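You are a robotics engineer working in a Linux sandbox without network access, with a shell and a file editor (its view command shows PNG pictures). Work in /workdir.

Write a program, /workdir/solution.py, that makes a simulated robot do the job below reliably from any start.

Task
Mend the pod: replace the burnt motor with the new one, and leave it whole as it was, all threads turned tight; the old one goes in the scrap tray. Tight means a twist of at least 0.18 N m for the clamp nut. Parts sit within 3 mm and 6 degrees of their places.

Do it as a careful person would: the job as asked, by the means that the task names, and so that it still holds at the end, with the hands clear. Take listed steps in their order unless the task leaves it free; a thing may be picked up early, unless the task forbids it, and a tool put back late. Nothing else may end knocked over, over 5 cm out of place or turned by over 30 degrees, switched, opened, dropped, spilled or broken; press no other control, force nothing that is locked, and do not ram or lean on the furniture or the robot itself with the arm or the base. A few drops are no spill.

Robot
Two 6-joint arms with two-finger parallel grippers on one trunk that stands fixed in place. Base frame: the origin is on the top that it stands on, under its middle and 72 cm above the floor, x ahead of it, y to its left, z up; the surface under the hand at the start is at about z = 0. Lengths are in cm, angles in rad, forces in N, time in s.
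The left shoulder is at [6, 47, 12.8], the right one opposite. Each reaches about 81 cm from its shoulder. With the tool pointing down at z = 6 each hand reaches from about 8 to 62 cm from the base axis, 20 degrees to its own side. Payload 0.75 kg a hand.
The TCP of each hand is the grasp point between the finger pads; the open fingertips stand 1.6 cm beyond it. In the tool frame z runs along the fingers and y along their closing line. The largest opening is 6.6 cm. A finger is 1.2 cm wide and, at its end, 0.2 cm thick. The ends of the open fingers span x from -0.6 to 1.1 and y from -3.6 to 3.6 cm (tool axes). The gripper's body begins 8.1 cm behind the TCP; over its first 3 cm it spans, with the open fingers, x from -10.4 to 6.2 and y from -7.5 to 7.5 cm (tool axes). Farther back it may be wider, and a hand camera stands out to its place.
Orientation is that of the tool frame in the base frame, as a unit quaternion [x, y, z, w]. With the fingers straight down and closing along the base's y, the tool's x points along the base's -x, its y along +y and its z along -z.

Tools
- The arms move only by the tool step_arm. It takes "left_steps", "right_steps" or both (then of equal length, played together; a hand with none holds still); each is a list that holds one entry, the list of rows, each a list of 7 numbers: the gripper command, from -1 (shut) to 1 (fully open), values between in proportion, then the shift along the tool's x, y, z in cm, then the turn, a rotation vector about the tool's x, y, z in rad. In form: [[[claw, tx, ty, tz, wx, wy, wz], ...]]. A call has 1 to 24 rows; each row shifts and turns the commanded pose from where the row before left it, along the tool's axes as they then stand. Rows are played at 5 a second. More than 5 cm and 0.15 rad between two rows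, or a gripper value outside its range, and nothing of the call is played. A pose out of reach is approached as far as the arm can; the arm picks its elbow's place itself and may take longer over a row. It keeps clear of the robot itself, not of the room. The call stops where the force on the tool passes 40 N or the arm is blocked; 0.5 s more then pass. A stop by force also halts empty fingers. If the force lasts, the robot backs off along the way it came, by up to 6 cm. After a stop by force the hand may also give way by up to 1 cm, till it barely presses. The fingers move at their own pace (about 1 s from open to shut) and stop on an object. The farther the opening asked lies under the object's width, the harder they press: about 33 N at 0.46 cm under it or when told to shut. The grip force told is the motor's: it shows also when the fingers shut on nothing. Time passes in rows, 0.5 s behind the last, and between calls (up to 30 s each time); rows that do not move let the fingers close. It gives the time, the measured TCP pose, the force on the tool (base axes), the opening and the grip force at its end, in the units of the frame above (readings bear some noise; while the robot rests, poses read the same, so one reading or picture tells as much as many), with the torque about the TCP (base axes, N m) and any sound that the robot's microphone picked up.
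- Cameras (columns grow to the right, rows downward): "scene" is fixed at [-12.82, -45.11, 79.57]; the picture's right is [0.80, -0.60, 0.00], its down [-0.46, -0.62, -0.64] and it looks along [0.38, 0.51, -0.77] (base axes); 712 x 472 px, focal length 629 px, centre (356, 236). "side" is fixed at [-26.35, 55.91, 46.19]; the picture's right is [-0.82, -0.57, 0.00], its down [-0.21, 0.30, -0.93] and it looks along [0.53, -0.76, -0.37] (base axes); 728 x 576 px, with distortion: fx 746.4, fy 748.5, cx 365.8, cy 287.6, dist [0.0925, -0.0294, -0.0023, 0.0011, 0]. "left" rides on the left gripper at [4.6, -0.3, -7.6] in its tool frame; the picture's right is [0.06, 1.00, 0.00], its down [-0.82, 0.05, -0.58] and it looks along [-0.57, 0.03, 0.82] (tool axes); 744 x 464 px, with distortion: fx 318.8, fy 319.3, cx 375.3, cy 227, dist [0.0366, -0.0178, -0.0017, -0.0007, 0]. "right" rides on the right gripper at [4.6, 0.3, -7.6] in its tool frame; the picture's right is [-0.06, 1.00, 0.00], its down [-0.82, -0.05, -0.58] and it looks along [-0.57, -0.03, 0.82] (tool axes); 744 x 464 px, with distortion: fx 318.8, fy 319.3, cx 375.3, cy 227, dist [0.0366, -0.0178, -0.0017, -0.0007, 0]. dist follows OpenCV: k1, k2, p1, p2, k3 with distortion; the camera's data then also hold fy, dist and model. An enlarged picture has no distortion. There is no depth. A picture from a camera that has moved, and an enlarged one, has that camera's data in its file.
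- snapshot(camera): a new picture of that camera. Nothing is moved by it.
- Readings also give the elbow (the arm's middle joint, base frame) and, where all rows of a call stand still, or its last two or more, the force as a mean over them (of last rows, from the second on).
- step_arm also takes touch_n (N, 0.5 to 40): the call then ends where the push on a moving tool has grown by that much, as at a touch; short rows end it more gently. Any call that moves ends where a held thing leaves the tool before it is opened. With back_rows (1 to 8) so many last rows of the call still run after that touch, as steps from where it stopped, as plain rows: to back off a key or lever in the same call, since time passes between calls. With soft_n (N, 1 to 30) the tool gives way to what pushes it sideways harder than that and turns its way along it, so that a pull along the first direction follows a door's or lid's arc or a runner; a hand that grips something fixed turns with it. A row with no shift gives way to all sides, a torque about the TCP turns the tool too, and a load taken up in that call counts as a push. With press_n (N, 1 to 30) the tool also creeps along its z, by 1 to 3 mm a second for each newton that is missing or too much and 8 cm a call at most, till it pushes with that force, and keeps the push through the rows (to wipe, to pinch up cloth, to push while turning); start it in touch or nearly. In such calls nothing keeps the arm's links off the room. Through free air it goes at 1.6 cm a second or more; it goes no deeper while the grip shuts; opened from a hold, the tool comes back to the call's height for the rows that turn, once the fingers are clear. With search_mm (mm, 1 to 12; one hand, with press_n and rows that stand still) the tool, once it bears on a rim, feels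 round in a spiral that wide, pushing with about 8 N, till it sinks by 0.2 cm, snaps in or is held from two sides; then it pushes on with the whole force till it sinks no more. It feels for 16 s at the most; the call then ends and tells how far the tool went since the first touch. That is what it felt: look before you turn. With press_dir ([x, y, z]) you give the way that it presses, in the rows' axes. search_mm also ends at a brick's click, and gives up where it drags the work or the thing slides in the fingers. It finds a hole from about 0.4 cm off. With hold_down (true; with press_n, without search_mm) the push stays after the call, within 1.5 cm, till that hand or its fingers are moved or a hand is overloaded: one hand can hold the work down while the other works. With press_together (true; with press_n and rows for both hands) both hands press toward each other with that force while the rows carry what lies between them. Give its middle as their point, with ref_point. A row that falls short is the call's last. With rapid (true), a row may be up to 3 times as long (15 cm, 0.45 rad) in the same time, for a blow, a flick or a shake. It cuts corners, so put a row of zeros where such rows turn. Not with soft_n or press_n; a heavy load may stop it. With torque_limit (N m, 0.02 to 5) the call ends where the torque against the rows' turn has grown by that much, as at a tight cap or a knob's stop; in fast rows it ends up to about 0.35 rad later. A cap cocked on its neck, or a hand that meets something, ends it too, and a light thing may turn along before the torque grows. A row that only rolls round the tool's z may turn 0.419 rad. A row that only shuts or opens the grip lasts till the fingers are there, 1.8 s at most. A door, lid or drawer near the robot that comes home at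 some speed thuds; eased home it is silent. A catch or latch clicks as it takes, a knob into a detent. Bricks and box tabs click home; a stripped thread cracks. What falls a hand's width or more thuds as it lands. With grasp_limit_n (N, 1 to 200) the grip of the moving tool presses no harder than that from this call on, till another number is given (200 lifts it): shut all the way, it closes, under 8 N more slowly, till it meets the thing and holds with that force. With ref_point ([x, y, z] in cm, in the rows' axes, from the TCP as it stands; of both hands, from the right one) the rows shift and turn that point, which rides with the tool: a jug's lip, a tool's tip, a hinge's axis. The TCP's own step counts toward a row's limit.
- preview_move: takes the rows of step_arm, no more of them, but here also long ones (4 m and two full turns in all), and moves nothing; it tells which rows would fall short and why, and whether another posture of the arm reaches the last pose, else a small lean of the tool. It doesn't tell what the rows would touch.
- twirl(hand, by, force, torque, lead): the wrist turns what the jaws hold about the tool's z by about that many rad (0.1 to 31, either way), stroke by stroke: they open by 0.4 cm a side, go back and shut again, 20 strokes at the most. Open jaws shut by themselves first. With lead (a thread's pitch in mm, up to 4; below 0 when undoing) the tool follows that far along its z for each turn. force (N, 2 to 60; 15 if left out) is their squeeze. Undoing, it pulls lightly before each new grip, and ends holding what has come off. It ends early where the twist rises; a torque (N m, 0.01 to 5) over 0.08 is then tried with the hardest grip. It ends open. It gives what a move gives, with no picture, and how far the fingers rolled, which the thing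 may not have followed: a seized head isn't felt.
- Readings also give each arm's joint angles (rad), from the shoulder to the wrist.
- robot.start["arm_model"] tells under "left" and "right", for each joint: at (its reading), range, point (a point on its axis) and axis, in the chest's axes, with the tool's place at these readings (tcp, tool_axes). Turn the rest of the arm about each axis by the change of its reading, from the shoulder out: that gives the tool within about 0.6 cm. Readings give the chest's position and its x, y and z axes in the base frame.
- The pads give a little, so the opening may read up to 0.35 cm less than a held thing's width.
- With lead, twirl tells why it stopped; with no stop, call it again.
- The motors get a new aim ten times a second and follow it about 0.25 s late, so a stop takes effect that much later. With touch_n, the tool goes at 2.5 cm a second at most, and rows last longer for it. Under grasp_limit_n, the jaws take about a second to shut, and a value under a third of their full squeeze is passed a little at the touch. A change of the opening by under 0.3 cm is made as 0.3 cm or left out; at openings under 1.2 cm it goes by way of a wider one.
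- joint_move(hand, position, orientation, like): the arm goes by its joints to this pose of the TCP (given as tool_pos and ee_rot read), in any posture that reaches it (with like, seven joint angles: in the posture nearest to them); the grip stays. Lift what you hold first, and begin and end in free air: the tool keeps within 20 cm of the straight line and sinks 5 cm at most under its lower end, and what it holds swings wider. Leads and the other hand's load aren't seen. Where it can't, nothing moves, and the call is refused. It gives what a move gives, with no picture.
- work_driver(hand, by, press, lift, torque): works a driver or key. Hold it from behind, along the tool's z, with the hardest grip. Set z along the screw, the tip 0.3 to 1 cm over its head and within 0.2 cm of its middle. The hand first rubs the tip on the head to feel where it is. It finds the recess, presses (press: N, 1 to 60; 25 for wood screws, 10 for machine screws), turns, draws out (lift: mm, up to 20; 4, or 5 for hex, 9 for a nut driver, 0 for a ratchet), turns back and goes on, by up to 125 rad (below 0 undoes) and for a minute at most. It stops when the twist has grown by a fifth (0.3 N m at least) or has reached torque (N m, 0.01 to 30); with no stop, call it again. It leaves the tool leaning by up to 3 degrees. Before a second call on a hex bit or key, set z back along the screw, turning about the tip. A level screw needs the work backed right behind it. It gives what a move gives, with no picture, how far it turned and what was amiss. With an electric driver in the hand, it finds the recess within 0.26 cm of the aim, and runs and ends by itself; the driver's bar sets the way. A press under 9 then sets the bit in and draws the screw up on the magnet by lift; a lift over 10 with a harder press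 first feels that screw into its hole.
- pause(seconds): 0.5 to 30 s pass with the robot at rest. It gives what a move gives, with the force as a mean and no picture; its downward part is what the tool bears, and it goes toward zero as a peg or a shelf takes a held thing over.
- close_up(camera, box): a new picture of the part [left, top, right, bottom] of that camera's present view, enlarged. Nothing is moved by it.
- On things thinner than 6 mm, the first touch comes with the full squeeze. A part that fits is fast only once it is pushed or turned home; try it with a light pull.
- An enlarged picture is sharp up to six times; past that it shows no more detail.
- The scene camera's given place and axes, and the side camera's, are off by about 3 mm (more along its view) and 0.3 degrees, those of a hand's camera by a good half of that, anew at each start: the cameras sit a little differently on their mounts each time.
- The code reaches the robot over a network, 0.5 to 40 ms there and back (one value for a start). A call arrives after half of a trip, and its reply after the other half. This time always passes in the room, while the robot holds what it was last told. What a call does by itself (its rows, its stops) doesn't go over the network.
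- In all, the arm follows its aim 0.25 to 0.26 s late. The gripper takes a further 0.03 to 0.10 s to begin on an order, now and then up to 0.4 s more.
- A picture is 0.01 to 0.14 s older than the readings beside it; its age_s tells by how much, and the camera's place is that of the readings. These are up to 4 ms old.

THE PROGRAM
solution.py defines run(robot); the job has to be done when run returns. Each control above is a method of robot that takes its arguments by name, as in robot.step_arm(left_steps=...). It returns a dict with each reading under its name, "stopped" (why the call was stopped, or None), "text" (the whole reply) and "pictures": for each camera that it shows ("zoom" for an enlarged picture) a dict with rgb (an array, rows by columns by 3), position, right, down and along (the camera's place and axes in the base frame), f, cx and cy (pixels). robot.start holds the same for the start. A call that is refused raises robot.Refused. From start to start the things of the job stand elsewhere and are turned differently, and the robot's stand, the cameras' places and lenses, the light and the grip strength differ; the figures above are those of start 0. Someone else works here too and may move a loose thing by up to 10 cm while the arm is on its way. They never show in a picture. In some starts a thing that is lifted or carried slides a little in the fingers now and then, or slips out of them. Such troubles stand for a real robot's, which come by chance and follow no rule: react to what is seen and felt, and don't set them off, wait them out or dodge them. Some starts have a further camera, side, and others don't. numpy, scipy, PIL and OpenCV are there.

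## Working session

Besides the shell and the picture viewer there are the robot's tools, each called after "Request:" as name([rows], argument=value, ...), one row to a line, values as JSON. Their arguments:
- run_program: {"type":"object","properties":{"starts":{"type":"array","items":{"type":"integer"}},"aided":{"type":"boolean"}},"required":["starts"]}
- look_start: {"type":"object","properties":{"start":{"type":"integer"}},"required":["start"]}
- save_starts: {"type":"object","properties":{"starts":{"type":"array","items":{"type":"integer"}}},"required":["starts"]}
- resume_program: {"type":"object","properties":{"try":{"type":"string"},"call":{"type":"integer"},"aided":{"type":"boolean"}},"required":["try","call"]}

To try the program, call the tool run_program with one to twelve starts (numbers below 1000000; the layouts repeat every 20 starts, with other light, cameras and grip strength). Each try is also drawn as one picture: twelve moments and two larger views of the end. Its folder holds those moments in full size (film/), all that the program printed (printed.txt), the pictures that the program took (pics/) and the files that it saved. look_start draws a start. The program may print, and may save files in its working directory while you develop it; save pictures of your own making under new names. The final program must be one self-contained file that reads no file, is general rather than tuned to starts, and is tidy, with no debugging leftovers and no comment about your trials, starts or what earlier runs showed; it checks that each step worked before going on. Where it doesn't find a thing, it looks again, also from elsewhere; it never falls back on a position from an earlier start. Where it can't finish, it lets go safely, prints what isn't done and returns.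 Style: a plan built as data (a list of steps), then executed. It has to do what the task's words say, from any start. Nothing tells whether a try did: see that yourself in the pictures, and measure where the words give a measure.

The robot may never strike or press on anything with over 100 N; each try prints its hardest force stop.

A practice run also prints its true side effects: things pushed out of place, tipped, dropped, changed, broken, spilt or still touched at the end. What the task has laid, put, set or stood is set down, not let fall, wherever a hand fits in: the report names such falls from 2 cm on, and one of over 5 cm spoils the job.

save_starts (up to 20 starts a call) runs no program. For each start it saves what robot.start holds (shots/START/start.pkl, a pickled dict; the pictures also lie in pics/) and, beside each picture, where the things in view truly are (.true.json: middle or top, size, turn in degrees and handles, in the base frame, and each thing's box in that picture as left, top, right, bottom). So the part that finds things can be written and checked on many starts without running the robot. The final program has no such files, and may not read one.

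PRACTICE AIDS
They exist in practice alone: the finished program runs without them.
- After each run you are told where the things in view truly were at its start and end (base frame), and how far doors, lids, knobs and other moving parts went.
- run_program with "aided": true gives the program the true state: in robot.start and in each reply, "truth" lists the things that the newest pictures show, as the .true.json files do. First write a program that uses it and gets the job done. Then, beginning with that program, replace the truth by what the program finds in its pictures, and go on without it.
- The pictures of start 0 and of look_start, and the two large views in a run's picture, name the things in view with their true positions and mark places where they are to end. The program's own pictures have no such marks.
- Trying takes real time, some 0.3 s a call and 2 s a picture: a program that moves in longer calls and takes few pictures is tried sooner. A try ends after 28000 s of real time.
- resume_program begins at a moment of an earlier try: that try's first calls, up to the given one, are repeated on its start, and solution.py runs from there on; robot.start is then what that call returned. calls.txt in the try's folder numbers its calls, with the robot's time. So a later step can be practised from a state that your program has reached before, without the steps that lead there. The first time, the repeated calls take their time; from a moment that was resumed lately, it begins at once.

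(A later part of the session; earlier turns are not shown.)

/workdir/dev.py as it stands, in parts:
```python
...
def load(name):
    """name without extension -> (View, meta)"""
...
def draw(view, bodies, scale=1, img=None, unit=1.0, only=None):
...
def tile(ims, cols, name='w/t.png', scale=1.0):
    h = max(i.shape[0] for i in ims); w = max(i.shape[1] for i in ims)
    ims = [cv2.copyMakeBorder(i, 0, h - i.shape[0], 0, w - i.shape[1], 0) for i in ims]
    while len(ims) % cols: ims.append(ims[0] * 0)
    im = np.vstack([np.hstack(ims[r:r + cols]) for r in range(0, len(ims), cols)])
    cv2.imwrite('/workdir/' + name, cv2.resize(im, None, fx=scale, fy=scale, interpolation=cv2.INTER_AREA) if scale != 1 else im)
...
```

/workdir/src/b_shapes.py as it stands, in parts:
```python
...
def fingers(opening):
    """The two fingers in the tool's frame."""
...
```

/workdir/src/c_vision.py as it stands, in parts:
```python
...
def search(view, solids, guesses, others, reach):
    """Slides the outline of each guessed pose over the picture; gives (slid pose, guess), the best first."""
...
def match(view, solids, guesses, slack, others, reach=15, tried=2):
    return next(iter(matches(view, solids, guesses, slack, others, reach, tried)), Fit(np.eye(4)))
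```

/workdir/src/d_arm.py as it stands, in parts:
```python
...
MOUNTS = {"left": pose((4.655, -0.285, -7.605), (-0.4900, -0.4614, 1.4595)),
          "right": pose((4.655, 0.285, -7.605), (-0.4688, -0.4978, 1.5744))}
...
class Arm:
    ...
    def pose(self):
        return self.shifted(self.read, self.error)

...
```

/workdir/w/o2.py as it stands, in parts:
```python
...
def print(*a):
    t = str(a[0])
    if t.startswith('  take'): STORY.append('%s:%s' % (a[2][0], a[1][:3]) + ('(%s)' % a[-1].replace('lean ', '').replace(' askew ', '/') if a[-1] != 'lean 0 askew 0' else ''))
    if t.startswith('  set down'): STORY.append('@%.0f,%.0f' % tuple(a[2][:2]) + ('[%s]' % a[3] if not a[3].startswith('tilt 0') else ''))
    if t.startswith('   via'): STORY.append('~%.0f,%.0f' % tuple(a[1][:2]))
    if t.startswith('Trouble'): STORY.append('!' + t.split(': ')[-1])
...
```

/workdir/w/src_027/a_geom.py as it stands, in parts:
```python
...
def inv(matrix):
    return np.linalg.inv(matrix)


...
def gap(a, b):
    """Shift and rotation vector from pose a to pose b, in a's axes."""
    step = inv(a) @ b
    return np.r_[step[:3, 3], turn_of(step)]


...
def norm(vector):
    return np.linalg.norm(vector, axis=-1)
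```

```bash
cd /workdir && awk '/^(90[5-9]|91[0-6]|93[6-9]|94[0-6]) /{p=1} /^(917|947) /{p=0} p' runs/029_start176/calls.log | sed -e "s/\['the head.*//" | cut -c1-220; grep -n mount runs/029_start176/log.txt; cat w/show.py w/crop.py
```

```text
905 step_arm {'right_steps': '18 rows g0.04 sum [ 0.    0.    0.    0.    0.   -5.29]'}
      t1000.4 p[31.57, -6.01, 9.39] F[3.1, 4.7, 0.2] T[-0.01, 0.04, -0.03] w3.4 g0.0 q[1.028, 0.489, 0.0, 1.323, -0.038, 1.339, -2.69] stop=None []
906 step_arm {'right_steps': '1 rows g0.04 sum [0.  0.  0.  0.  0.  0.1]'}
      t1001.1 p[31.57, -6.01, 9.41] F[1.5, 1.9, -0.7] T[-0.01, 0.02, 0.06] w3.4 g0.0 q[1.028, 0.489, 0.0, 1.323, -0.038, 1.339, -2.609] stop=None []
907 step_arm {'right_steps': '2 rows g0.04 sum [0. 0. 0. 0. 0. 0.]', 'grasp_limit_n': 200}
      t1002.1 p[31.58, -6.01, 9.43] F[0.6, 2.1, -1.4] T[-0.01, 0.0, 0.0] w3.4 g0.0 q[1.028, 0.489, 0.0, 1.323, -0.038, 1.339, -2.608] stop=None []
908 step_arm {'right_steps': '1 rows g0.04 sum [0.  0.  0.  0.  0.  0.1]', 'torque_limit': 0.15}
      t1002.8 p[31.56, -6.02, 9.44] F[1.7, 3.1, -0.4] T[-0.05, 0.03, 0.01] w3.4 g0.1 q[1.028, 0.487, 0.0, 1.323, -0.038, 1.339, -2.508] stop=None []
909 snapshot {'camera': 'right'}
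910 step_arm {'right_steps': '6 rows g0.04 sum [ 0.16 -0.02  0.28  0.    0.01 -0.  ]'}
      t1004.8 p[31.75, -5.9, 9.41] F[2.5, 4.6, 0.5] T[-0.04, 0.08, -0.04] w3.4 g0.1 q[1.028, 0.487, 0.0, 1.325, -0.044, 1.326, -2.505] stop=None []
911 step_arm {'right_steps': '3 rows g0.04 sum [-0.05 -0.04  0.21  0.    0.    0.  ]'}
      t1006.0 p[31.72, -5.88, 9.23] F[3.2, 5.4, 0.3] T[-0.07, 0.01, 0.01] w3.4 g0.1 q[1.028, 0.487, 0.0, 1.332, -0.042, 1.318, -2.505] stop=None []
912 step_arm {'right_steps': '2 rows g-1.00 sum [0. 0. 0. 0. 0. 0.]', 'grasp_limit_n': 200}
      t1007.3 p[31.8, -5.95, 9.28] F[3.3, 5.0, 0.6] T[-0.1, -0.01, 0.0] w0.0 g25.9 q[1.025, 0.483, 0.0, 1.335, -0.04, 1.312, -2.505] stop=None []
913 step_arm {'right_steps': '2 rows g-0.73 sum [0. 0. 0. 0. 0. 0.]', 'grasp_limit_n': 200}
      t1008.5 p[31.72, -5.91, 9.28] F[2.9, 4.9, 0.9] T[-0.04, 0.11, 0.02] w1.01 g0.2 q[1.028, 0.482, 0.0, 1.337, -0.042, 1.312, -2.501] stop=None []
914 step_arm {'right_steps': '3 rows g-0.73 sum [ 0.09 -0.04 -0.61  0.01  0.01 -0.  ]'}
      t1009.6 p[31.67, -5.95, 9.29] F[0.5, 1.9, -1.6] T[0.02, -0.02, 0.01] w1.01 g0.1 q[1.028, 0.482, 0.0, 1.337, -0.042, 1.316, -2.501] stop=None []
915 step_arm {'right_steps': '2 rows g-0.73 sum [ 0.04  0.   -0.25  0.    0.   -0.  ]'}
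      t1010.6 p[31.64, -6.01, 9.34] F[0.0, -0.9, -2.0] T[0.08, -0.09, 0.0] w1.01 g0.1 q[1.028, 0.482, 0.0, 1.337, -0.042, 1.319, -2.501] stop=None []
916 step_arm {'right_steps': '2 rows g-0.73 sum [ 0.06 -0.02 -0.25  0.    0.   -0.  ]'}
      t1011.5 p[31.64, -5.99, 9.52] F[-0.1, -0.5, -3.6] T[0.1, -0.03, 0.0] w1.01 g0.2 q[1.028, 0.482, 0.0, 1.332, -0.042, 1.326, -2.508] stop=None []
936 step_arm {'right_steps': '2 rows g0.04 sum [0. 0. 0. 0. 0. 0.]', 'grasp_limit_n': 200}
      t1033.8 p[31.87, -5.7, 9.52] F[0.6, 0.0, 0.3] T[-0.07, 0.06, -0.03] w3.4 g0.0 q[1.028, 0.499, 0.0, 1.3, -0.044, 1.346, -2.597] stop=None []
937 step_arm {'right_steps': '1 rows g0.04 sum [0.  0.  0.  0.  0.  0.1]', 'torque_limit': 0.15}
      t1034.5 p[31.85, -5.74, 9.53] F[-2.6, -4.7, -1.4] T[0.09, -0.09, 0.0] w3.4 g0.0 q[1.028, 0.499, 0.0, 1.3, -0.044, 1.349, -2.506] stop=None []
938 snapshot {'camera': 'right'}
939 step_arm {'right_steps': '5 rows g0.04 sum [-0.38  0.27  0.64 -0.   -0.01 -0.01]'}
      t1036.3 p[31.75, -5.93, 9.04] F[1.4, 2.6, 0.8] T[-0.12, 0.06, -0.03] w3.4 g0.1 q[1.028, 0.499, 0.0, 1.316, -0.042, 1.337, -2.503] stop=None []
940 step_arm {'right_steps': '2 rows g0.04 sum [ 0.   -0.06 -0.14  0.   -0.    0.  ]'}
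      t1037.3 p[31.66, -6.03, 9.03] F[-1.9, -3.3, -1.0] T[0.06, -0.06, 0.0] w3.4 g0.0 q[1.026, 0.499, 0.0, 1.316, -0.038, 1.344, -2.503] stop=None []
941 step_arm {'right_steps': '2 rows g0.04 sum [ 0.16 -0.12 -0.15  0.01  0.01  0.  ]'}
      t1038.2 p[31.66, -6.04, 9.05] F[-1.6, -3.6, -0.3] T[-0.11, 0.08, -0.01] w3.4 g0.1 q[1.026, 0.501, 0.0, 1.316, -0.038, 1.346, -2.503] stop=None []
942 step_arm {'right_steps': '2 rows g0.04 sum [ 0.16 -0.13 -0.13  0.01  0.01  0.  ]'}
      t1039.2 p[31.78, -5.71, 9.21] F[-0.3, -0.2, -0.2] T[-0.1, 0.01, 0.0] w3.4 g0.1 q[1.026, 0.501, 0.0, 1.309, -0.037, 1.337, -2.503] stop=None []
943 step_arm {'right_steps': '3 rows g0.04 sum [-0.1   0.16  0.   -0.01 -0.01 -0.  ]'}
      t1040.4 p[31.79, -5.73, 9.21] F[1.8, 1.0, 1.8] T[-0.01, 0.01, 0.02] w3.4 g0.1 q[1.026, 0.501, 0.0, 1.309, -0.037, 1.339, -2.503] stop=None []
944 step_arm {'right_steps': '2 rows g0.04 sum [-0.07  0.12  0.   -0.01 -0.   -0.  ]'}
      t1041.4 p[31.72, -5.95, 9.23] F[-1.2, -2.6, -0.4] T[0.09, -0.04, 0.02] w3.4 g0.0 q[1.028, 0.501, 0.0, 1.309, -0.042, 1.349, -2.501] stop=None []
945 step_arm {'right_steps': '2 rows g-1.00 sum [0. 0. 0. 0. 0. 0.]', 'grasp_limit_n': 200}
      t1042.7 p[31.64, -5.84, 9.27] F[-1.4, -1.4, -0.7] T[0.04, -0.05, 0.0] w0.0 g25.3 q[1.03, 0.499, 0.0, 1.307, -0.04, 1.349, -2.501] stop=None []
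946 step_arm {'right_steps': '2 rows g-0.73 sum [0. 0. 0. 0. 0. 0.]', 'grasp_limit_n': 200}
      t1043.8 p[31.7, -5.91, 9.28] F[-0.2, -1.9, -1.0] T[0.07, 0.0, 0.02] w1.01 g0.0 q[1.03, 0.499, 0.0, 1.307, -0.044, 1.349, -2.501] stop=None []
11:   mount right [ 0.25  0.16 -0.2  -0.   -0.    0.  ] 0.73 91
exec(open('/workdir/dev.py').read())
import sys
run=sys.argv[1]; ims=[]
for n in sys.argv[2:]:
    v,d=load('runs/%s/p%04d'%(run,int(n))); b=Bench()
    if 'pose' not in d: ims.append(v.raw[:,:,::-1].copy()); continue
    b.places=dict(d['places'])
    if 'part' in d: b.places[d['part'][0]]=d['part'][1]
    bodies=[(g,inv(d['pose'])@w) for g,w in b.bodies()]+[(fingers(d['opening']),inv(d['mount']))]
    im=draw(v,bodies,1.25); cv2.putText(im,n,(10,30),0,1,(0,255,255),2); ims.append(im)
tile(ims,2 if len(ims)>1 else 1)
exec(open('/workdir/dev.py').read())
import sys
ims=[]
for a in sys.argv[1:]:
    run,n=a.split(':'); run=glob.glob('runs/%s*'%run)[0]
    v,d=load('%s/p%04d'%(run,int(n))); b=Bench(); b.places=dict(d['places']); name,w=d['part']; b.places[name]=w
    bodies=[(g,inv(d['pose'])@w) for g,w in b.bodies()]+[(fingers(d['opening']),inv(d['mount']))]
    S=2.5; k=1+list(b.places).index(name)
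    im=draw(v,bodies,S,only=[k]); c=v.pixels(place(inv(d['pose'])@w,[0,0,1]))*S
    im=cv2.getRectSubPix(im,(620,560),(float(c[0]),float(c[1]))); cv2.putText(im,a,(10,30),0,1,(0,255,255),2); ims.append(im)
tile(ims,3)
```

```bash
cd /workdir && grep -h " mount " runs/02[5-9]*/log.txt | awk '{$1=""; print}' | sed -e 's/  */ /g' | sort | awk '{print}' | column -c 200; python3 w/crop.py 029_start176:909 029_start176:938 029_start176:520
```

```text
bash: column: command not found
```

View /workdir/w/t.png

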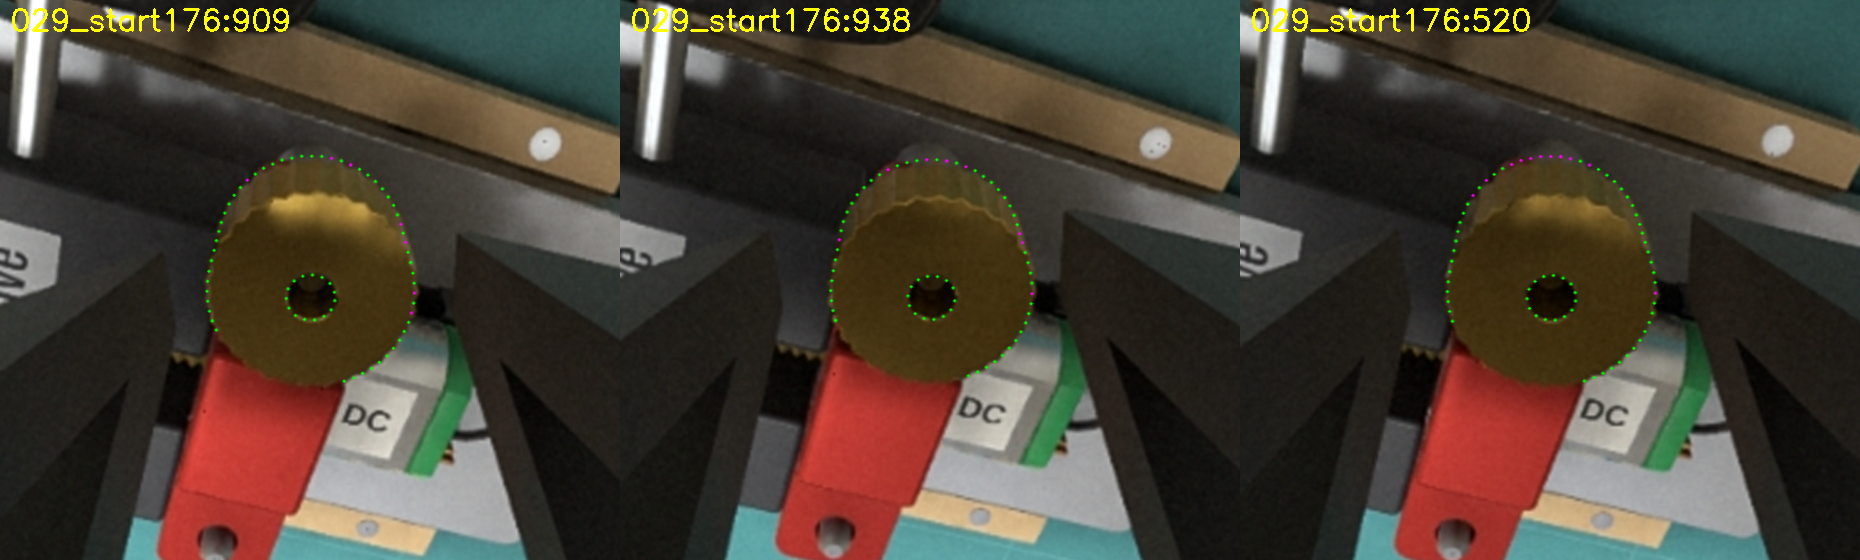

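```bash
cd /workdir && for f in runs/02[5-9]*/log.txt; do grep -h " mount " $f | sed -e "s#^#$(echo $f | cut -d/ -f2)#" -e 's/  */ /g' -e 's/mount//'; done | sed -e 's/_start/:/' | paste - - | cut -c1-200; cat src/c_vision.py
```

```text
025:100  right [ 0.13 -0.08 -0.08 -0. -0. 0. ] 0.97 119	025:101  right [ 0.01 -0.01 -0.06 0. -0. -0. ] 1.0 122
025:102  right [-0.04 -0.06 0.26 0. -0. -0. ] 0.98 113	025:102  left [ 0.03 -0.16 0.23 -0. -0. 0. ] 0.79 91
025:103  right [-0.07 0.05 0.14 0. -0. -0. ] 0.89 105	025:103  left [ 0.22 0.06 -0.12 0. -0. -0. ] 0.88 107
025:105  left [-0.18 0.04 0.17 0. 0. -0. ] 0.74 87	025:105  right [-0.01 -0.05 0.07 -0. 0. 0. ] 0.94 112
025:106  left [-0.02 -0.03 -0.08 -0. -0. 0. ] 0.88 108	025:106  right [ 0.15 0.02 0.12 0. 0. -0. ] 0.91 106
025:107  right [-0.04 0.05 0.24 0. -0. -0. ] 1.0 116	025:107  left [ 0.24 -0.29 -0.06 0. -0. -0. ] 0.83 101
025:111  right [-0.24 -0.1 0.3 0. -0. -0. ] 0.93 107	025:111  left [ 0.08 0. -0.21 0. -0. -0. ] 0.75 95
025:114  left [-0.04 0.01 0.1 0. -0. -0. ] 0.86 102	025:116  right [ 0.16 -0.03 -0.04 0. -0. -0. ] 1.0 120
025:117  right [-0.14 -0.11 0.02 -0. -0. 0. ] 0.98 118	025:117  left [-0.05 -0.01 -0.01 0. 0. 0. ] 0.93 112
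025:118  right [ 0.23 -0.05 -0.1 -0. 0. 0. ] 0.98 120	025:118  left [-0.06 -0.01 -0.11 0. 0. -0. ] 0.8 97
026:102  right [-0.04 -0.06 0.26 0. -0. -0. ] 0.97 111	026:102  left [ 0.03 -0.16 0.23 -0. -0. 0. ] 0.8 92
026:103  right [-0.07 0.05 0.13 0. -0. -0. ] 0.89 105	026:103  left [ 0.22 0.06 -0.12 0. -0. -0. ] 0.88 107
026:114  left [-0.04 0.01 0.1 0. -0. -0. ] 0.87 103	026:114  right [-0.14 0.04 0.03 -0. -0. -0. ] 0.96 115
026:120  right [ 0.15 -0.16 -0.1 0. -0. -0. ] 1.0 121	026:121  right [-0.2 -0.19 0.07 -0. -0. 0. ] 1.0 119
026:125  left [-0. 0.03 -0.1 0. 0. -0. ] 0.82 101	026:125  right [-0.16 0.07 0.05 0. -0. -0. ] 0.96 115
026:126  left [-0.01 0.06 0.11 -0. -0. 0. ] 0.89 105	026:126  right [-0.05 -0.13 -0.08 -0. 0. 0. ] 0.96 117
026:131  right [-0.16 0.06 -0.04 0. -0. -0. ] 0.94 114	026:131  left [ 0.02 0.06 -0.21 0. -0. -0. ] 0.74 92
026:137  right [-0.09 -0.05 0.08 -0. -0. 0. ] 0.99 118	026:137  left [ 0.07 -0.02 -0.08 -0. -0. 0. ] 0.93 112
026:138  right [ 0.13 0.05 0.06 -0. -0. 0. ] 0.96 113	026:138  left [-0.04 -0.11 -0.21 0. 0. -0. ] 0.81 101
027:140  right [ 0.23 0.17 -0.01 -0. -0. 0. ] 0.97 117	027:140  left [-0.12 0.03 -0.11 0. -0. -0. ] 0.82 101
027:141  right [-0.01 -0.12 0.11 -0. -0. -0. ] 1.0 118	027:141  left [-0.08 0.14 0.03 -0. -0. 0. ] 0.99 120
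027:142  right [-0.02 0.05 0.01 0. -0. -0. ] 0.93 112	027:142  left [ 0.16 0.04 -0.15 0. 0. -0. ] 0.8 100
027:145  left [-0.08 -0.03 -0.11 -0. -0. 0. ] 0.7 86	027:145  right [ 0.07 0.08 -0.08 -0. -0. 0. ] 0.87 106
027:146  left [-0.11 -0.16 0.05 -0. -0. 0. ] 0.88 105	027:146  right [-0.05 -0.09 0.07 0. 0. -0. ] 0.96 113
027:151  right [-0.1 0.02 0.16 0. 0. -0. ] 0.95 112	027:151  left [ 0.03 -0.15 -0.04 -0. -0. 0. ] 0.88 106
027:154  left [-0.04 -0.08 0.12 -0. -0. 0. ] 0.88 105	027:154  right [ 0.03 0.07 -0.17 0. -0. -0. ] 1.0 124
027:157  right [-0.13 -0.01 0.32 -0. -0. -0. ] 0.98 111	027:157  left [-0.03 -0.09 -0.15 -0. 0. 0. ] 0.87 109
028:160  right [-0.1 -0.01 0.28 0. 0. -0. ] 0.98 113	028:162  right [-0.3 -0.15 0.22 0. 0. -0. ] 0.84 97
028:162  left [-0.06 0.04 0.12 0. 0. 0. ] 0.78 92	028:165  left [ 0.01 0.1 -0.39 0. -0. -0. ] 0.81 105
028:165  right [-0.02 0.05 0.16 -0. -0. 0. ] 1.0 117	028:166  left [ 0.04 -0.09 0.24 0. -0. -0. ] 0.87 101
028:166  right [-0.11 -0.06 0.12 0. 0. -0. ] 0.93 109	029:170  right [-0.33 -0.1 0.21 -0. 0. -0. ] 0.96 112
029:170  left [-0.25 0.08 0.14 0. -0. -0. ] 0.81 95	029:171  right [ 0.31 0.09 -0.38 -0. -0. 0. ] 0.98 128
029:171  left [-0.06 0.13 0.06 0. 0. -0. ] 0.79 95	029:174  left [-0.15 -0.14 -0.15 0. -0. -0. ] 0.82 103
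029:174  right [ 0.05 0.03 -0.13 0. -0. -0. ] 1.0 124	029:176  right [ 0.25 0.16 -0.2 -0. -0. 0. ] 0.73 91
029:177  right [-0.01 0.12 0.02 0. -0. -0. ] 0.98 118	029:177  left [ 0. 0.01 -0.14 -0. -0. 0. ] 0.86 106
029:181  right [ 0.09 0.05 -0.2 0. 0. -0. ] 0.98 123	029:185  left [ 0.18 0.13 -0.04 0. -0. -0. ] 0.84 102
029:185  right [-0.02 0.1 0.12 -0. -0. 0. ] 0.96 113	029:186  left [ 0.16 -0.13 -0.01 -0. -0. 0. ] 0.87 104
029:186  right [ 0.01 0.18 -0.04 -0. 0. 0. ] 0.94 115	029:190  right [ 0.05 0.09 0.16 0. -0. -0. ] 0.96 111
029:190  left [ 0.03 0.08 -0.03 0. -0. -0. ] 0.85 103	029:191  right [ 0.17 -0.06 -0.13 0. 0. -0. ] 0.93 115
029:191  left [-0.26 0.19 0.07 -0. -0. 0. ] 0.75 89	029:197  right [-0.25 0.08 0.08 0. 0. -0. ] 0.97 116
029:197  left [ 0.05 -0.15 -0.13 -0. -0. 0. ] 0.93 114	029:198  right [ 0.09 0.09 -0.25 0. -0. -0. ] 1.0 127
029:198  left [-0.01 -0.14 0.05 -0. -0. 0. ] 0.78 93	

# ---------------------------------------------------------------- pictures and fitting


def tones(rgb):
    """Brightness and two hues as logarithms, so that differences don't depend on the light."""
    logs = np.log(np.asarray(rgb, np.float32) + 12)
    red, green, blue = logs[..., 0], logs[..., 1], logs[..., 2]
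    return np.stack([0.2 * (red + green + blue), red - green, blue - green], -1)


NAMES = list(COLOURS)
TONES = tones([COLOURS[name] for name in NAMES])
# A shadow gap or a reflection, not a clean edge, lies between these colours.
BLURRED = np.array([[{a, b} in ({"plate", "wood"}, {"brass", "red"}) for a in NAMES] for b in NAMES])
MIRROR = np.array([name in ("steel", "chrome") for name in NAMES])
NUDGE = 1e-4
NUDGES = [pose(step[:3], step[3:]) for step in np.eye(6) * NUDGE]


class View:
    """One picture, with its lens and the camera's pose as the robot tells it."""

    def __init__(self, picture, camera):
        self.camera = camera
        self.rgb = cv2.GaussianBlur(picture["rgb"].astype(np.float32), (0, 0), 0.7)
        self.tones = tones(self.rgb)
        self.size = np.array(self.rgb.shape[1::-1])
        self.focal = np.array([picture["f"], picture.get("fy", picture["f"])], float)
        self.centre = np.array([picture["cx"], picture["cy"]], float) - 0.5
        self.dist = np.array(picture.get("dist", np.zeros(5)), float)
        axes = np.column_stack([picture[key] for key in ("right", "down", "along")])
        self.pose = pose(picture["position"], Rotation.from_matrix(axes).as_rotvec())
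        self.foreground, self.anchored = [], False

    def reduced(self, factor):
        """The same view with fewer pixels, in which a rough guess is near enough."""
        view = copy(self)
        view.rgb = cv2.resize(self.rgb, None, fx=1 / factor, fy=1 / factor, interpolation=cv2.INTER_AREA)
        view.tones, view.size = tones(view.rgb), np.array(view.rgb.shape[1::-1])
        view.focal, view.centre = self.focal / factor, (self.centre + 0.5) / factor - 0.5
        return view

    def pixels(self, points):
        """Where points, given in the camera's frame, lie in the picture."""
        plane = points[..., :2] / np.maximum(points[..., 2:], 0.1)
        x, y = plane[..., 0], plane[..., 1]
        k1, k2, p1, p2, k3 = self.dist
        r2 = np.minimum(x * x + y * y, 2.5)
        skew = np.stack([2 * p1 * x * y + p2 * (r2 + 2 * x * x), p1 * (r2 + 2 * y * y) + 2 * p2 * x * y], -1)
        return (plane * (1 + r2 * (k1 + r2 * (k2 + r2 * k3)))[..., None] + skew) * self.focal + self.centre

    def rays(self, pixels):
        """The lines of sight through pixels, in the camera's frame."""
        rays = np.concatenate([(pixels - self.centre) / self.focal, np.ones_like(pixels[..., :1])], -1)
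        for _ in range(4):
            rays[..., :2] += (pixels - self.pixels(rays)) / self.focal
        return rays

    def holds(self, pixels, margin=2):
        return np.all((pixels >= margin) & (pixels < self.size - 1 - margin), -1)

    def on_level(self, pixels, height):
        """Where the lines of sight through pixels meet a level plane, in the base frame."""
        ways = self.rays(np.asarray(pixels, float)) @ self.pose[:3, :3].T
        return self.pose[:3, 3] + ways * (height - self.pose[2, 3]) / np.minimum(ways[..., 2:], -0.05)

    def mat(self):
        """Which pixels show the teal mat."""
        teal = (self.tones[..., 1] < -0.3) & (np.abs(self.tones[..., 2]) < 0.3)
        return cv2.morphologyEx(teal.astype(np.uint8), cv2.MORPH_OPEN, np.ones((5, 5), np.uint8)) > 0

    def scale(self, point):
        """Pixels to a centimetre at a point of the base frame."""
        return self.focal[0] / max(place(inv(self.pose), point)[2], 1.0)

    def likeness(self, colour, size):
        """How much like a colour the picture is, in patches of this size. The mat shows the camera's cast."""
        mat = self.mat()
        cast = np.median(self.tones[mat], axis=0) - TONES[NAMES.index("mat")] if mat.sum() > 500 else np.zeros(3)
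        off = (self.tones - cast * (1, 0.5, 1) - TONES[NAMES.index(colour)]) / (0.45, 0.3, 0.3)
        return cv2.GaussianBlur(np.exp(-0.5 * norm(off) ** 2), (0, 0), size / 2)

    def islands(self, size):
        """How much each pixel looks like the middle of a thing of this size that has the mat all round it."""
        mat = self.mat().astype(np.float32)
        return cv2.GaussianBlur(mat, (0, 0), 2.5 * size) - cv2.GaussianBlur(mat, (0, 0), 0.7 * size)


def peaks(image, size):
    """The pixels where an image is highest within this distance, the highest first."""
    rows, columns = np.nonzero((image >= cv2.dilate(image, np.ones((2 * size + 1,) * 2))) & (image > 0.03))
    return np.c_[columns, rows][np.argsort(-image[rows, columns])]


def sample(image, pixels):
    pixels = pixels.astype(np.float32)
    return cv2.remap(image, pixels[..., 0], pixels[..., 1], cv2.INTER_LINEAR, borderMode=cv2.BORDER_REPLICATE)


def first_hit(bodies, rays):
    """For each ray, the number of the nearest solid that it meets (-1 for none) and how deep that lies."""
    depth, which, number = np.full(len(rays), 1e9), np.full(len(rays), -1), 0
    for solids, where in bodies:
        back = inv(where)
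        ways = rays @ back[:3, :3].T
        for solid in solids:
            outside = solid.faces[:, :3] @ back[:3, 3] + solid.faces[:, 3]
            slope = ways @ solid.faces[:, :3].T
            reach = -outside / np.where(np.abs(slope) < 1e-9, 1e-9, slope)
            enter = np.where(slope < 0, reach, 0).max(1)
            leave = np.where(slope >= 0, reach, 1e9).min(1)
            nearer = (enter < leave) & (enter < depth)
            depth[nearer], which[nearer] = enter[nearer], number
            number += 1
    return which, depth


class Outline:
    """Points on the visible outline of a thing, each with the change of tone to be expected across it."""

    def __init__(self, view, solids, where, others, spacing=4.0):
        points, normals, owners = [np.zeros((0, 3))], [np.zeros((0, 2))], [np.zeros(0, int)]
        for number, solid in enumerate(solids):
            corners = place(where, solid.points)
            if not solid.traced or corners[:, 2].min() < 1.0:
                continue
            plane = corners[:, :2] / corners[:, 2:] * view.focal
            ring = cv2.convexHull(plane.astype(np.float32), returnPoints=False)[:, 0]
            ring = np.r_[ring, ring[0]]
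            sides = np.diff(plane[ring], axis=0)
            length = np.r_[0, np.cumsum(norm(sides))]
            along = np.arange(spacing / 2, length[-1], spacing)
            side = sides[np.searchsorted(length, along) - 1]
            points.append(np.column_stack([np.interp(along, length, axis) for axis in solid.points[ring].T]))
            normals.append(side[:, ::-1] * (1, -1) / norm(side)[:, None])
            owners.append(np.full(len(along), number))
        points, normals, owners = np.concatenate(points), np.concatenate(normals), np.concatenate(owners)
        keep = view.holds(view.pixels(place(where, points)), 5)
        points, normals, owners = points[keep], normals[keep], owners[keep]

        seen = place(where, points)
        across = np.c_[normals * 2.5 / view.focal, np.zeros(len(points))]
        bodies = [(solids, where)] + list(others)
        colours = np.array([NAMES.index(solid.colour) for group, _ in bodies for solid in group]
                           + [NAMES.index("steel")])
        inner, _ = first_hit(bodies, seen / seen[:, 2:] - across)
        outer, depth = first_hit(bodies, seen / seen[:, 2:] + across)
        change = TONES[colours[inner]] - TONES[colours[outer]]
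        keep = (inner == owners) & (depth > seen[:, 2] - 0.25) & (norm(change) > 0.25)
        keep &= ~BLURRED[colours[inner], colours[outer]]
        self.points, self.normals, self.owners = points[keep], normals[keep], owners[keep]
        inner, outer, change = colours[inner[keep]], colours[outer[keep]], change[keep]
        # Shadows and highlights upset the brightness, so it counts little where the hues differ.
        self.weights = np.ones_like(change)
        self.weights[:, 0] = np.clip(1.2 - norm(change[:, 1:]) / 0.6, 0.4, 1)
        # A mirror may be either the lighter or the darker side; a dark thing takes on any hue, but stays darker.
        self.shiny = (MIRROR[inner] | MIRROR[outer]) & (norm(change[:, 1:]) < 0.3)
        self.dark = (TONES[inner, 0] < 2.65) & (change[:, 0] < -0.35)
        change = change * self.weights
        self.change = change / (norm(change) * np.minimum(norm(change), 0.6))[:, None]

    def contrast(self, view, pixels, width):
        """How much of the expected change is found across each pixel (points by candidates)."""
        across = self.normals[:, None] * width
        step = sample(view.tones, pixels - across) - sample(view.tones, pixels + across)
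        found = step * self.weights[:, None]
        share = np.einsum("nkc,nc->nk", found, self.change)
        share[self.shiny] = np.abs(share[self.shiny])
        strange = (norm(found) * norm(self.change)[:, None]) ** 2 - share ** 2
        share -= 0.35 * np.sqrt(np.maximum(strange, 0))
        share[self.dark] = np.maximum(share[self.dark], -1.5 * step[self.dark, :, 0])
        return share

    def edges(self, view, pixels, reach):
        """How far outward of each pixel the matching edge lies, and its contrast."""
        steps = np.arange(-reach, reach + 0.1, 0.5)
        line = pixels[:, None] + self.normals[:, None] * steps[:, None]
        contrast = self.contrast(view, line, 2.0)
        across = self.normals[:, None] * 0.7
        slope = norm(sample(view.rgb, line - across) - sample(view.rgb, line + across))
        peak = np.zeros_like(slope, bool)
        peak[:, 1:-1] = (slope[:, 1:-1] >= slope[:, :-2]) & (slope[:, 1:-1] > slope[:, 2:])
        merit = np.minimum(contrast, 0.8) * np.exp(-0.5 * (steps / reach) ** 2) * peak
        rows, best = np.arange(len(pixels)), np.clip(merit.argmax(1), 1, len(steps) - 2)
        before, at, after = (slope[rows, best + k] for k in (-1, 0, 1))
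        fine = np.clip(0.25 * (after - before) / np.maximum(2 * at - before - after, 1e-6), -0.25, 0.25)
        return steps[best] + fine, contrast[rows, best] * peak[rows, best]


class Fit:
    """A thing's pose, with the share and the number of its outline's points that were found in a view."""

    def __init__(self, where, share=0.0, count=0, view=None):
        self.where, self.share, self.count, self.view = where, share, count, view
        self.merit = count * share ** 2


def refine(view, solids, start, prior, slack, others):
    """Moves a thing's pose from start until its outline lies on the picture's edges.

    Poses are in the camera's frame. prior is the expected one, slack how far off it may be in the base's axes.
    """
    axes = np.kron(np.eye(2), (view.pose @ prior)[:3, :3])
    firmness = axes.T @ np.diag(1 / np.square(slack)) @ axes
    where, spacing = start, np.clip(view.focal[0] / start[2, 3] / 5, 2.0, 4.0)
    for reach in (9, 6, 4, 3, 3):
        outline = Outline(view, solids, where, others, spacing)
        if len(outline.points) < 12:
            return Fit(where)
        pixels = view.pixels(place(where, outline.points))
        offset, contrast = outline.edges(view, pixels, reach)
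        target = pixels + outline.normals * offset[:, None]

        def misses(trial):
            return np.sum((view.pixels(place(trial, outline.points)) - target) * outline.normals, 1)

        for scale in (reach / 2, reach / 3, reach / 4, reach / 5):
            miss = misses(where)
            slopes = np.column_stack([(misses(where @ nudge) - miss) / NUDGE for nudge in NUDGES])
            weight = 0.5 * np.clip(2 * contrast - 0.3, 0, 1) / (1 + (miss / scale) ** 2) ** 2
            step = np.linalg.solve(slopes.T @ (slopes * weight[:, None]) + firmness,
                                   firmness @ gap(where, prior) - slopes.T @ (weight * miss))
            where = where @ pose(step[:3], step[3:])
    found = (np.abs(misses(where)) < max(1.2, 0.05 * view.focal[0] / where[2, 3])) & (contrast > 0.2)
    return Fit(where, found.mean(), int(found.sum()))


def search(view, solids, guesses, others, reach):
    """Slides the outline of each guessed pose over the picture; gives (slid pose, guess), the best first."""
    steps = np.arange(-reach, reach + 0.1, 3.0)
    shifts = np.stack(np.meshgrid(steps, steps), -1).reshape(-1, 2)
    found = []
    for guess in guesses:
        outline = Outline(view, solids, guess, others, np.clip(view.focal[0] / guess[2, 3] / 3, 3.0, 7.0))
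        if len(outline.points) < 8:
            continue
        points = place(guess, outline.points)
        pixels = view.pixels(points)[:, None] + shifts
        score = (np.clip(outline.contrast(view, pixels, 3.0), -0.3, 0.8) * view.holds(pixels)).sum(0) / (len(points) + 15)
        middle = np.median(points, axis=0)
        for _ in range(2):
            best = shifts[score.argmax()]
            seen = view.rays(view.pixels(middle) + best)
            found.append((score.max(), pose(seen * middle[2] - middle) @ guess, guess))
            score = np.where(norm(shifts - best) < 10, -1, score)
    return [entry[1:] for entry in sorted(found, key=lambda entry: -entry[0])]


def matches(view, solids, guesses, slack, others, reach, tried):
    """Fits of a thing near the most likely of the guessed poses, the best first; all poses are in the base frame."""
    back = inv(view.pose)
    others = [(group, back @ where) for group, where in others] + view.foreground
    starts = search(view, solids, [back @ guess for guess in guesses], others, reach)[:tried]
    fits = sorted((refine(view, solids, start, guess, slack, others) for start, guess in starts), key=lambda fit: -fit.merit)
    return [Fit(view.pose @ fit.where, fit.share, fit.count, view) for fit in fits]


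def match(view, solids, guesses, slack, others, reach=15, tried=2):
    return next(iter(matches(view, solids, guesses, slack, others, reach, tried)), Fit(np.eye(4)))
```

```bash
cd /workdir && cat dev.py; sed -n 1,16p runs/029_start176/log.txt | cut -c1-200; ls runs/029_start176/p00*.png | head -8
```

```text
import glob, pickle, json, os
for _f in sorted(glob.glob('/workdir/src/[a-e]_*.py')):
    exec(compile(open(_f).read(), _f, 'exec'))
np.set_printoptions(precision=3, suppress=True, linewidth=170)
def load(name):
    """name without extension -> (View, meta)"""
    rgb = cv2.imread(name + '.png')[:, :, ::-1].copy()
    if os.path.exists(name + '.pkl'):
        d = pickle.load(open(name + '.pkl', 'rb')); pic = dict(d['pic'])
    else:
        d = {}; pic = json.load(open(name + '.json'))
    pic['rgb'] = rgb
    v = View(pic, d.get('cam')); v.raw = rgb
    return v, d
def tool_of(r, h):
    return pose(r[h + '_tool_pos'], Rotation.from_quat(r[h + '_ee_rot']).as_rotvec())
def draw(view, bodies, scale=1, img=None, unit=1.0, only=None):
    im = cv2.resize(view.raw[:, :, ::-1], None, fx=scale, fy=scale, interpolation=cv2.INTER_CUBIC) if img is None else img
    for i, (s, w) in enumerate(bodies):
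        if only is not None and i not in only: continue
        o = Outline(view, s, w, bodies[:i] + bodies[i + 1:], 4.0 * unit)
        if not len(o.points): continue
        px = view.pixels(place(w, o.points))
        off, c = o.edges(view, px, round(3 * unit))
        for p, ok in zip(px, (np.abs(off) < 1.5 * unit) & (c > 0.2)):
            cv2.circle(im, tuple(np.round(((p + 0.5) * scale - 0.5) * 8).astype(int).tolist()), 8, (0, 255, 0) if ok else (255, 0, 255), -1, cv2.LINE_AA, 3)
    return im
def tile(ims, cols, name='w/t.png', scale=1.0):
    h = max(i.shape[0] for i in ims); w = max(i.shape[1] for i in ims)
    ims = [cv2.copyMakeBorder(i, 0, h - i.shape[0], 0, w - i.shape[1], 0) for i in ims]
    while len(ims) % cols: ims.append(ims[0] * 0)
    im = np.vstack([np.hstack(ims[r:r + cols]) for r in range(0, len(ims), cols)])
    cv2.imwrite('/workdir/' + name, cv2.resize(im, None, fx=scale, fy=scale, interpolation=cv2.INTER_AREA) if scale != 1 else im)
def wire(view, bodies, scale=1, img=None, col=(0, 255, 255)):
    im = cv2.resize(view.raw[:, :, ::-1], None, fx=scale, fy=scale, interpolation=cv2.INTER_CUBIC) if img is None else img
    for solids, w in bodies:
        for s in solids:
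            P = place(w, s.points)
            if P[:, 2].min() < 1: continue
            px = (view.pixels(P) + 0.5) * scale - 0.5
            cv2.polylines(im, [np.round(cv2.convexHull(px.astype(np.float32)) * 8).astype(np.int32)], True, col, 1, cv2.LINE_AA, 3)
    return im
== step 0 find the pod, the tray and the new motor (call 0, 0 s, real 0 s)
   spot pod scene p1 ['0.83/116']
   LOCATE pod [-0.  0.  0.] yaw -0 tilt 0 
   spot tray scene p2 ['0.93/63']
   LOCATE tray [-0.68 19.62  0.  ] yaw 3 tilt 0 true [-0.5 19.5  1.2] yaw 0.0 tilt 0
   spot new motor scene p10 ['0.11/8', '0.74/52', '0.33/14', '0.72/50', '0.11/6', '0.10/9', '0.00/0']
   LOCATE new motor [ -3.72 -18.5    0.  ] yaw 91 tilt 0 true [ -3.8 -18.5   1.1] yaw 90.0 tilt 0
   travel off [-0.11  0.03  0.35]
   travel off [ 0.21 -0.15 -0.25]
   look p13 r 0.93/340 tcp [-1.12 -2.64 10.34] yaw 58 err [ 0.13  0.12 -0.41] [ 0.98  1.37 -2.94] w 6.59
   mount right [ 0.25  0.16 -0.2  -0.   -0.    0.  ] 0.73 91
   look p15 r 0.95/344 tcp [-1.38 -2.78 10.51] yaw 58 err [-0.13 -0.01 -0.24] [ 0.98  1.44 -2.85] w 6.59
== step 1 unscrew the clamp nut (call 15, 12 s, real 23 s)
   travel off [-0.19 -0.02 -0.3 ]
   look p18 r 0.95/183 tcp [ 2.78 -0.1   9.06] yaw 58 err [-0.07 -0.11 -0.21] [ 1.41  1.28 -2.95] w 3.4
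   look p31 r 0.74/236 tcp [ 2.81 -0.07  7.78] yaw -110 err [-0.07 -0.31 -0.21] [ 1.45  1.42 -2.96] w 3.4
runs/029_start176/p0001.png
runs/029_start176/p0002.png
runs/029_start176/p0003.png
runs/029_start176/p0004.png
runs/029_start176/p0005.png
runs/029_start176/p0006.png
runs/029_start176/p0007.png
runs/029_start176/p0008.png
```

```bash
cd /workdir && cat > w/cal1.py <<'E'
exec(open('/workdir/dev.py').read())
import sys
ims=[]
for a in sys.argv[1:]:
    run,n=a.split(':'); run=glob.glob('runs/%s*'%run)[0]
    v,d=load('%s/p%04d'%(run,int(n)))
    side=d['cam']; op=6.59
    v.pose=MOUNTS[side].copy()
    fit=match(v,fingers(op),[np.eye(4)],(0.2,0.2,0.2,0.002,0.002,0.002),[],21)
    print(a,gap(np.eye(4),fit.where),fit.share,fit.count)
    im=draw(v,[(fingers(op),inv(v.pose)@fit.where)],1.25); cv2.putText(im,a,(10,30),0,1,(0,255,255),2); ims.append(im)
tile(ims,2)
E
for r in 029_start191 029_start171 028_start162; do grep -B1 " mount " runs/$r/log.txt | cut -c1-80; done; python3 w/cal1.py 029_start176:14
```

```text
   look p13 r 0.90/346 tcp [-1.62 -2.99 10.49] yaw 61 err [-0.28 -0.24 -0.  ] [ 
   mount right [ 0.17 -0.06 -0.13  0.    0.   -0.  ] 0.93 115
--
   look p185 l 0.86/436 tcp [-0.9   3.99 10.43] yaw -68 err [ 0.15  0.85 -0.02] 
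   mount left [-0.26  0.19  0.07 -0.   -0.    0.  ] 0.75 89
   look p13 r 0.91/337 tcp [-0.48 -3.08 10.35] yaw 60 err [ 1.01 -0.29 -0.24] [ 
   mount right [ 0.31  0.09 -0.38 -0.   -0.    0.  ] 0.98 128
--
   look p176 l 0.87/452 tcp [-0.04  3.89 10.68] yaw -67 err [ 1.33  0.51 -0.07] 
   mount left [-0.06  0.13  0.06  0.    0.   -0.  ] 0.79 95
   look p13 r 0.89/329 tcp [-1.4  -2.57 10.78] yaw 70 err [-0.45  0.3   0.21] [-
   mount right [-0.3  -0.15  0.22  0.    0.   -0.  ] 0.84 97
--
   look p156 l 0.84/420 tcp [-1.53  3.11 10.32] yaw -71 err [-0.8  -0.09  0.3 ] 
   mount left [-0.06  0.04  0.12  0.    0.    0.  ] 0.78 92
029_start176:14 [ 0.246  0.159 -0.204 -0.001 -0.     0.001] 0.728 91
```

```bash
cd /workdir && python3 w/cal1.py 029_start176:14 029_start191:186 029_start171:14 029_start171:177
```

```text
029_start176:14 [ 0.246  0.159 -0.204 -0.001 -0.     0.001] 0.728 91
029_start191:186 [-0.255  0.193  0.055 -0.    -0.     0.   ] 0.7394957983193278 88
029_start171:14 [ 0.315  0.095 -0.394 -0.001 -0.     0.001] 0.984375 126
029_start171:177 [-0.054  0.133  0.048  0.     0.    -0.001] 0.8 96
```

View /workdir/w/t.png

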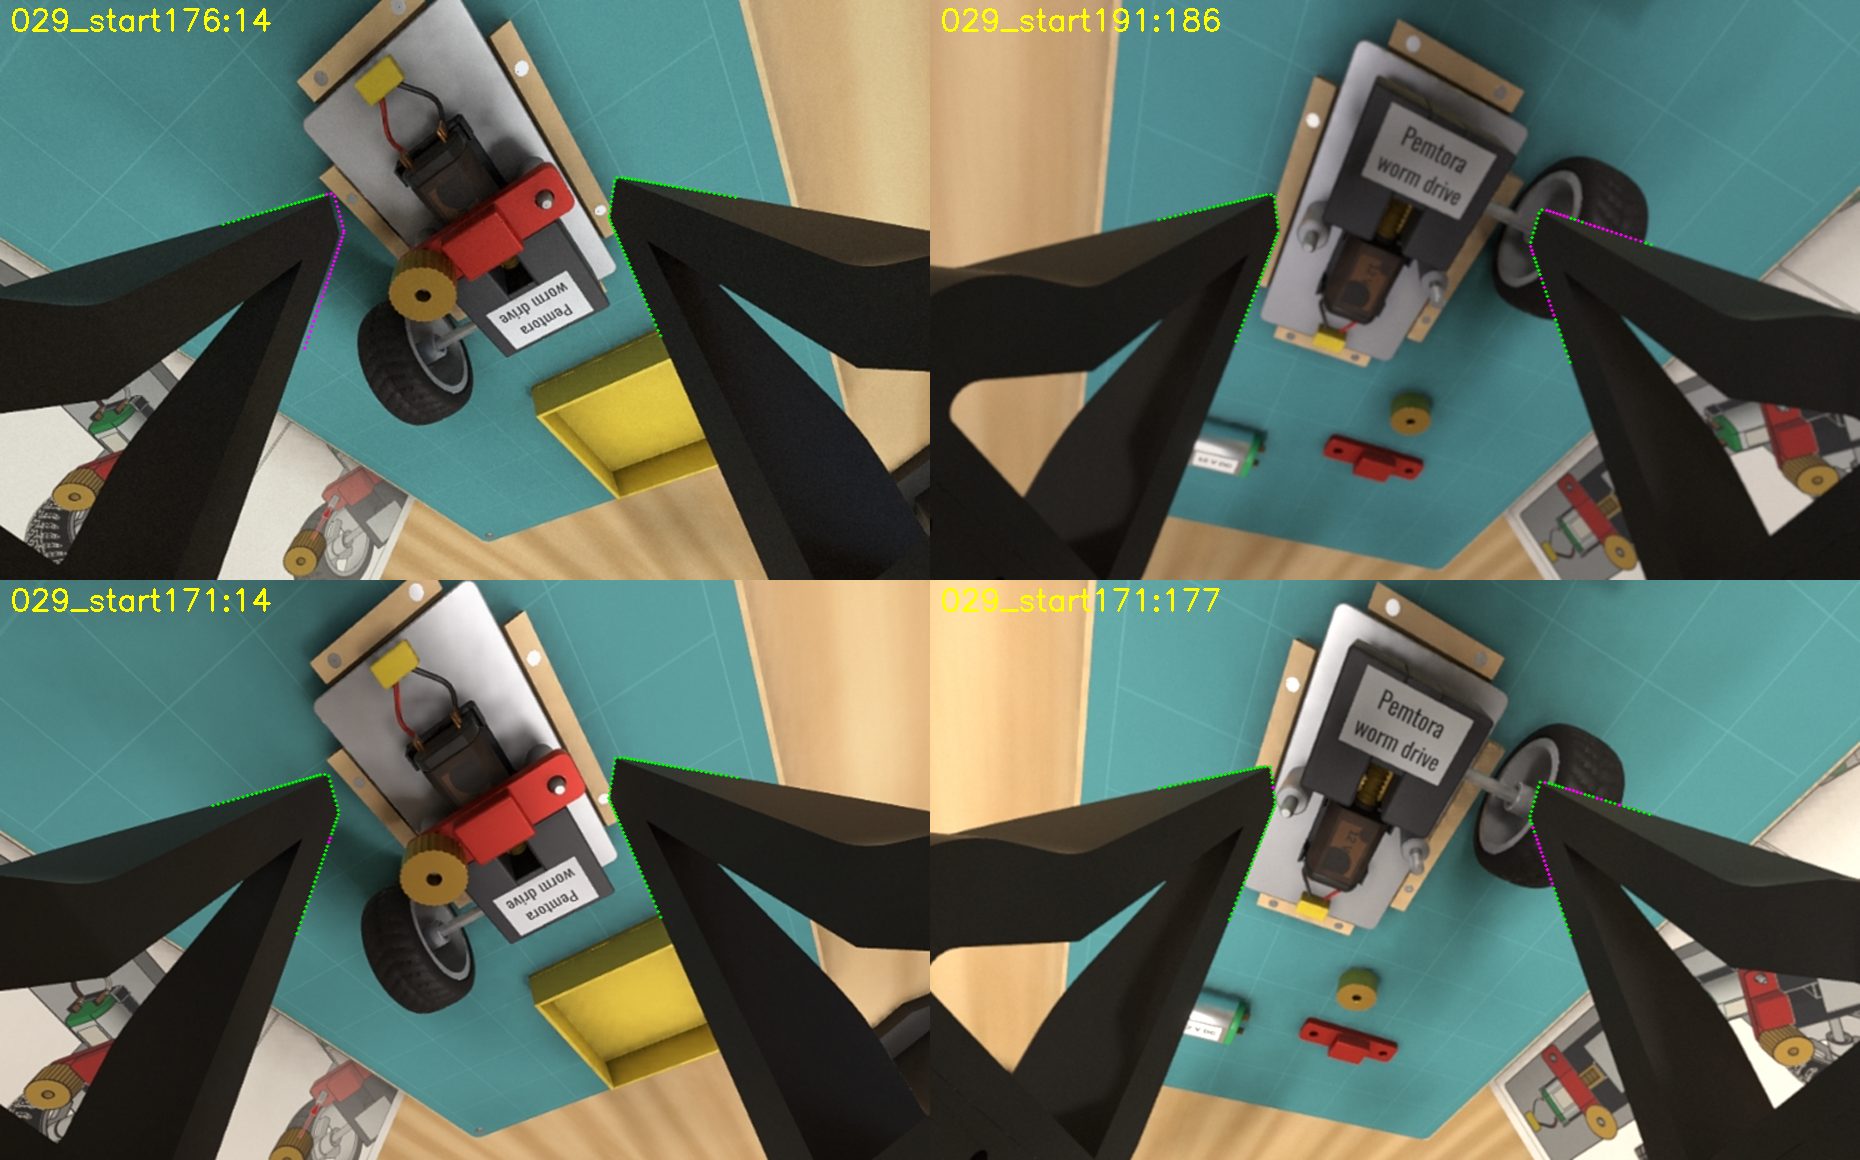

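```bash
cd /workdir && cat > w/cal2.py <<'E'
exec(open('/workdir/dev.py').read())
import re
for f in sorted(glob.glob('runs/02[5-9]*/log.txt')):
    L=open(f).read().split('\n')
    for i,l in enumerate(L):
        if ' mount ' in l:
            n=int(re.search(r'look p(\d+)',L[i-1]).group(1))+1
            op=float(L[i-1].split()[-1])
            v,d=load('%s/p%04d'%(os.path.dirname(f),n)); side=d['cam']; v.pose=MOUNTS[side].copy()
            sl=(0.2,0.2,0.2,0.002,0.002,0.002)
            a=match(v,fingers(op),[np.eye(4)],sl,[],21)
            b=match(v,fingers(op),[pose(v.pose[:3,2]*k) for k in (-0.6,-0.3,0,0.3,0.6)],(0.3,0.3,0.3,0.002,0.002,0.002),[],21,5)
            dd=b.where[:3,3]-a.where[:3,3]
            if norm(dd)>0.04 or b.share<0.8: print(f[5:17],side,op,a.where[:3,3],'%.2f'%a.share,'->',b.where[:3,3],'%.2f'%b.share)
E
OMP_NUM_THREADS=1 python3 w/cal2.py
```

```text
025_start105 left 6.59 [-0.182  0.044  0.165] 0.74 -> [-0.183  0.045  0.168] 0.74
025_start111 left 6.6 [ 0.08   0.001 -0.213] 0.75 -> [ 0.081  0.002 -0.218] 0.74
025_start118 left 6.59 [-0.056 -0.008 -0.109] 0.80 -> [-0.055 -0.008 -0.114] 0.79
026_start131 left 6.59 [ 0.016  0.062 -0.207] 0.74 -> [ 0.016  0.062 -0.21 ] 0.74
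027_start142 left 6.6 [ 0.159  0.038 -0.152] 0.80 -> [ 0.16   0.038 -0.155] 0.80
027_start145 left 6.59 [-0.076 -0.029 -0.107] 0.70 -> [-0.076 -0.029 -0.11 ] 0.73
028_start162 left 6.6 [-0.056  0.041  0.117] 0.78 -> [-0.056  0.041  0.12 ] 0.78
029_start171 left 6.6 [-0.06   0.133  0.064] 0.79 -> [-0.061  0.133  0.064] 0.79
029_start176 right 6.59 [ 0.246  0.159 -0.204] 0.73 -> [ 0.308  0.105 -0.405] 1.00
029_start191 left 6.6 [-0.261  0.195  0.069] 0.75 -> [-0.263  0.194  0.072] 0.75
029_start198 left 6.59 [-0.01  -0.139  0.051] 0.78 -> [-0.012 -0.14   0.058] 0.78
```

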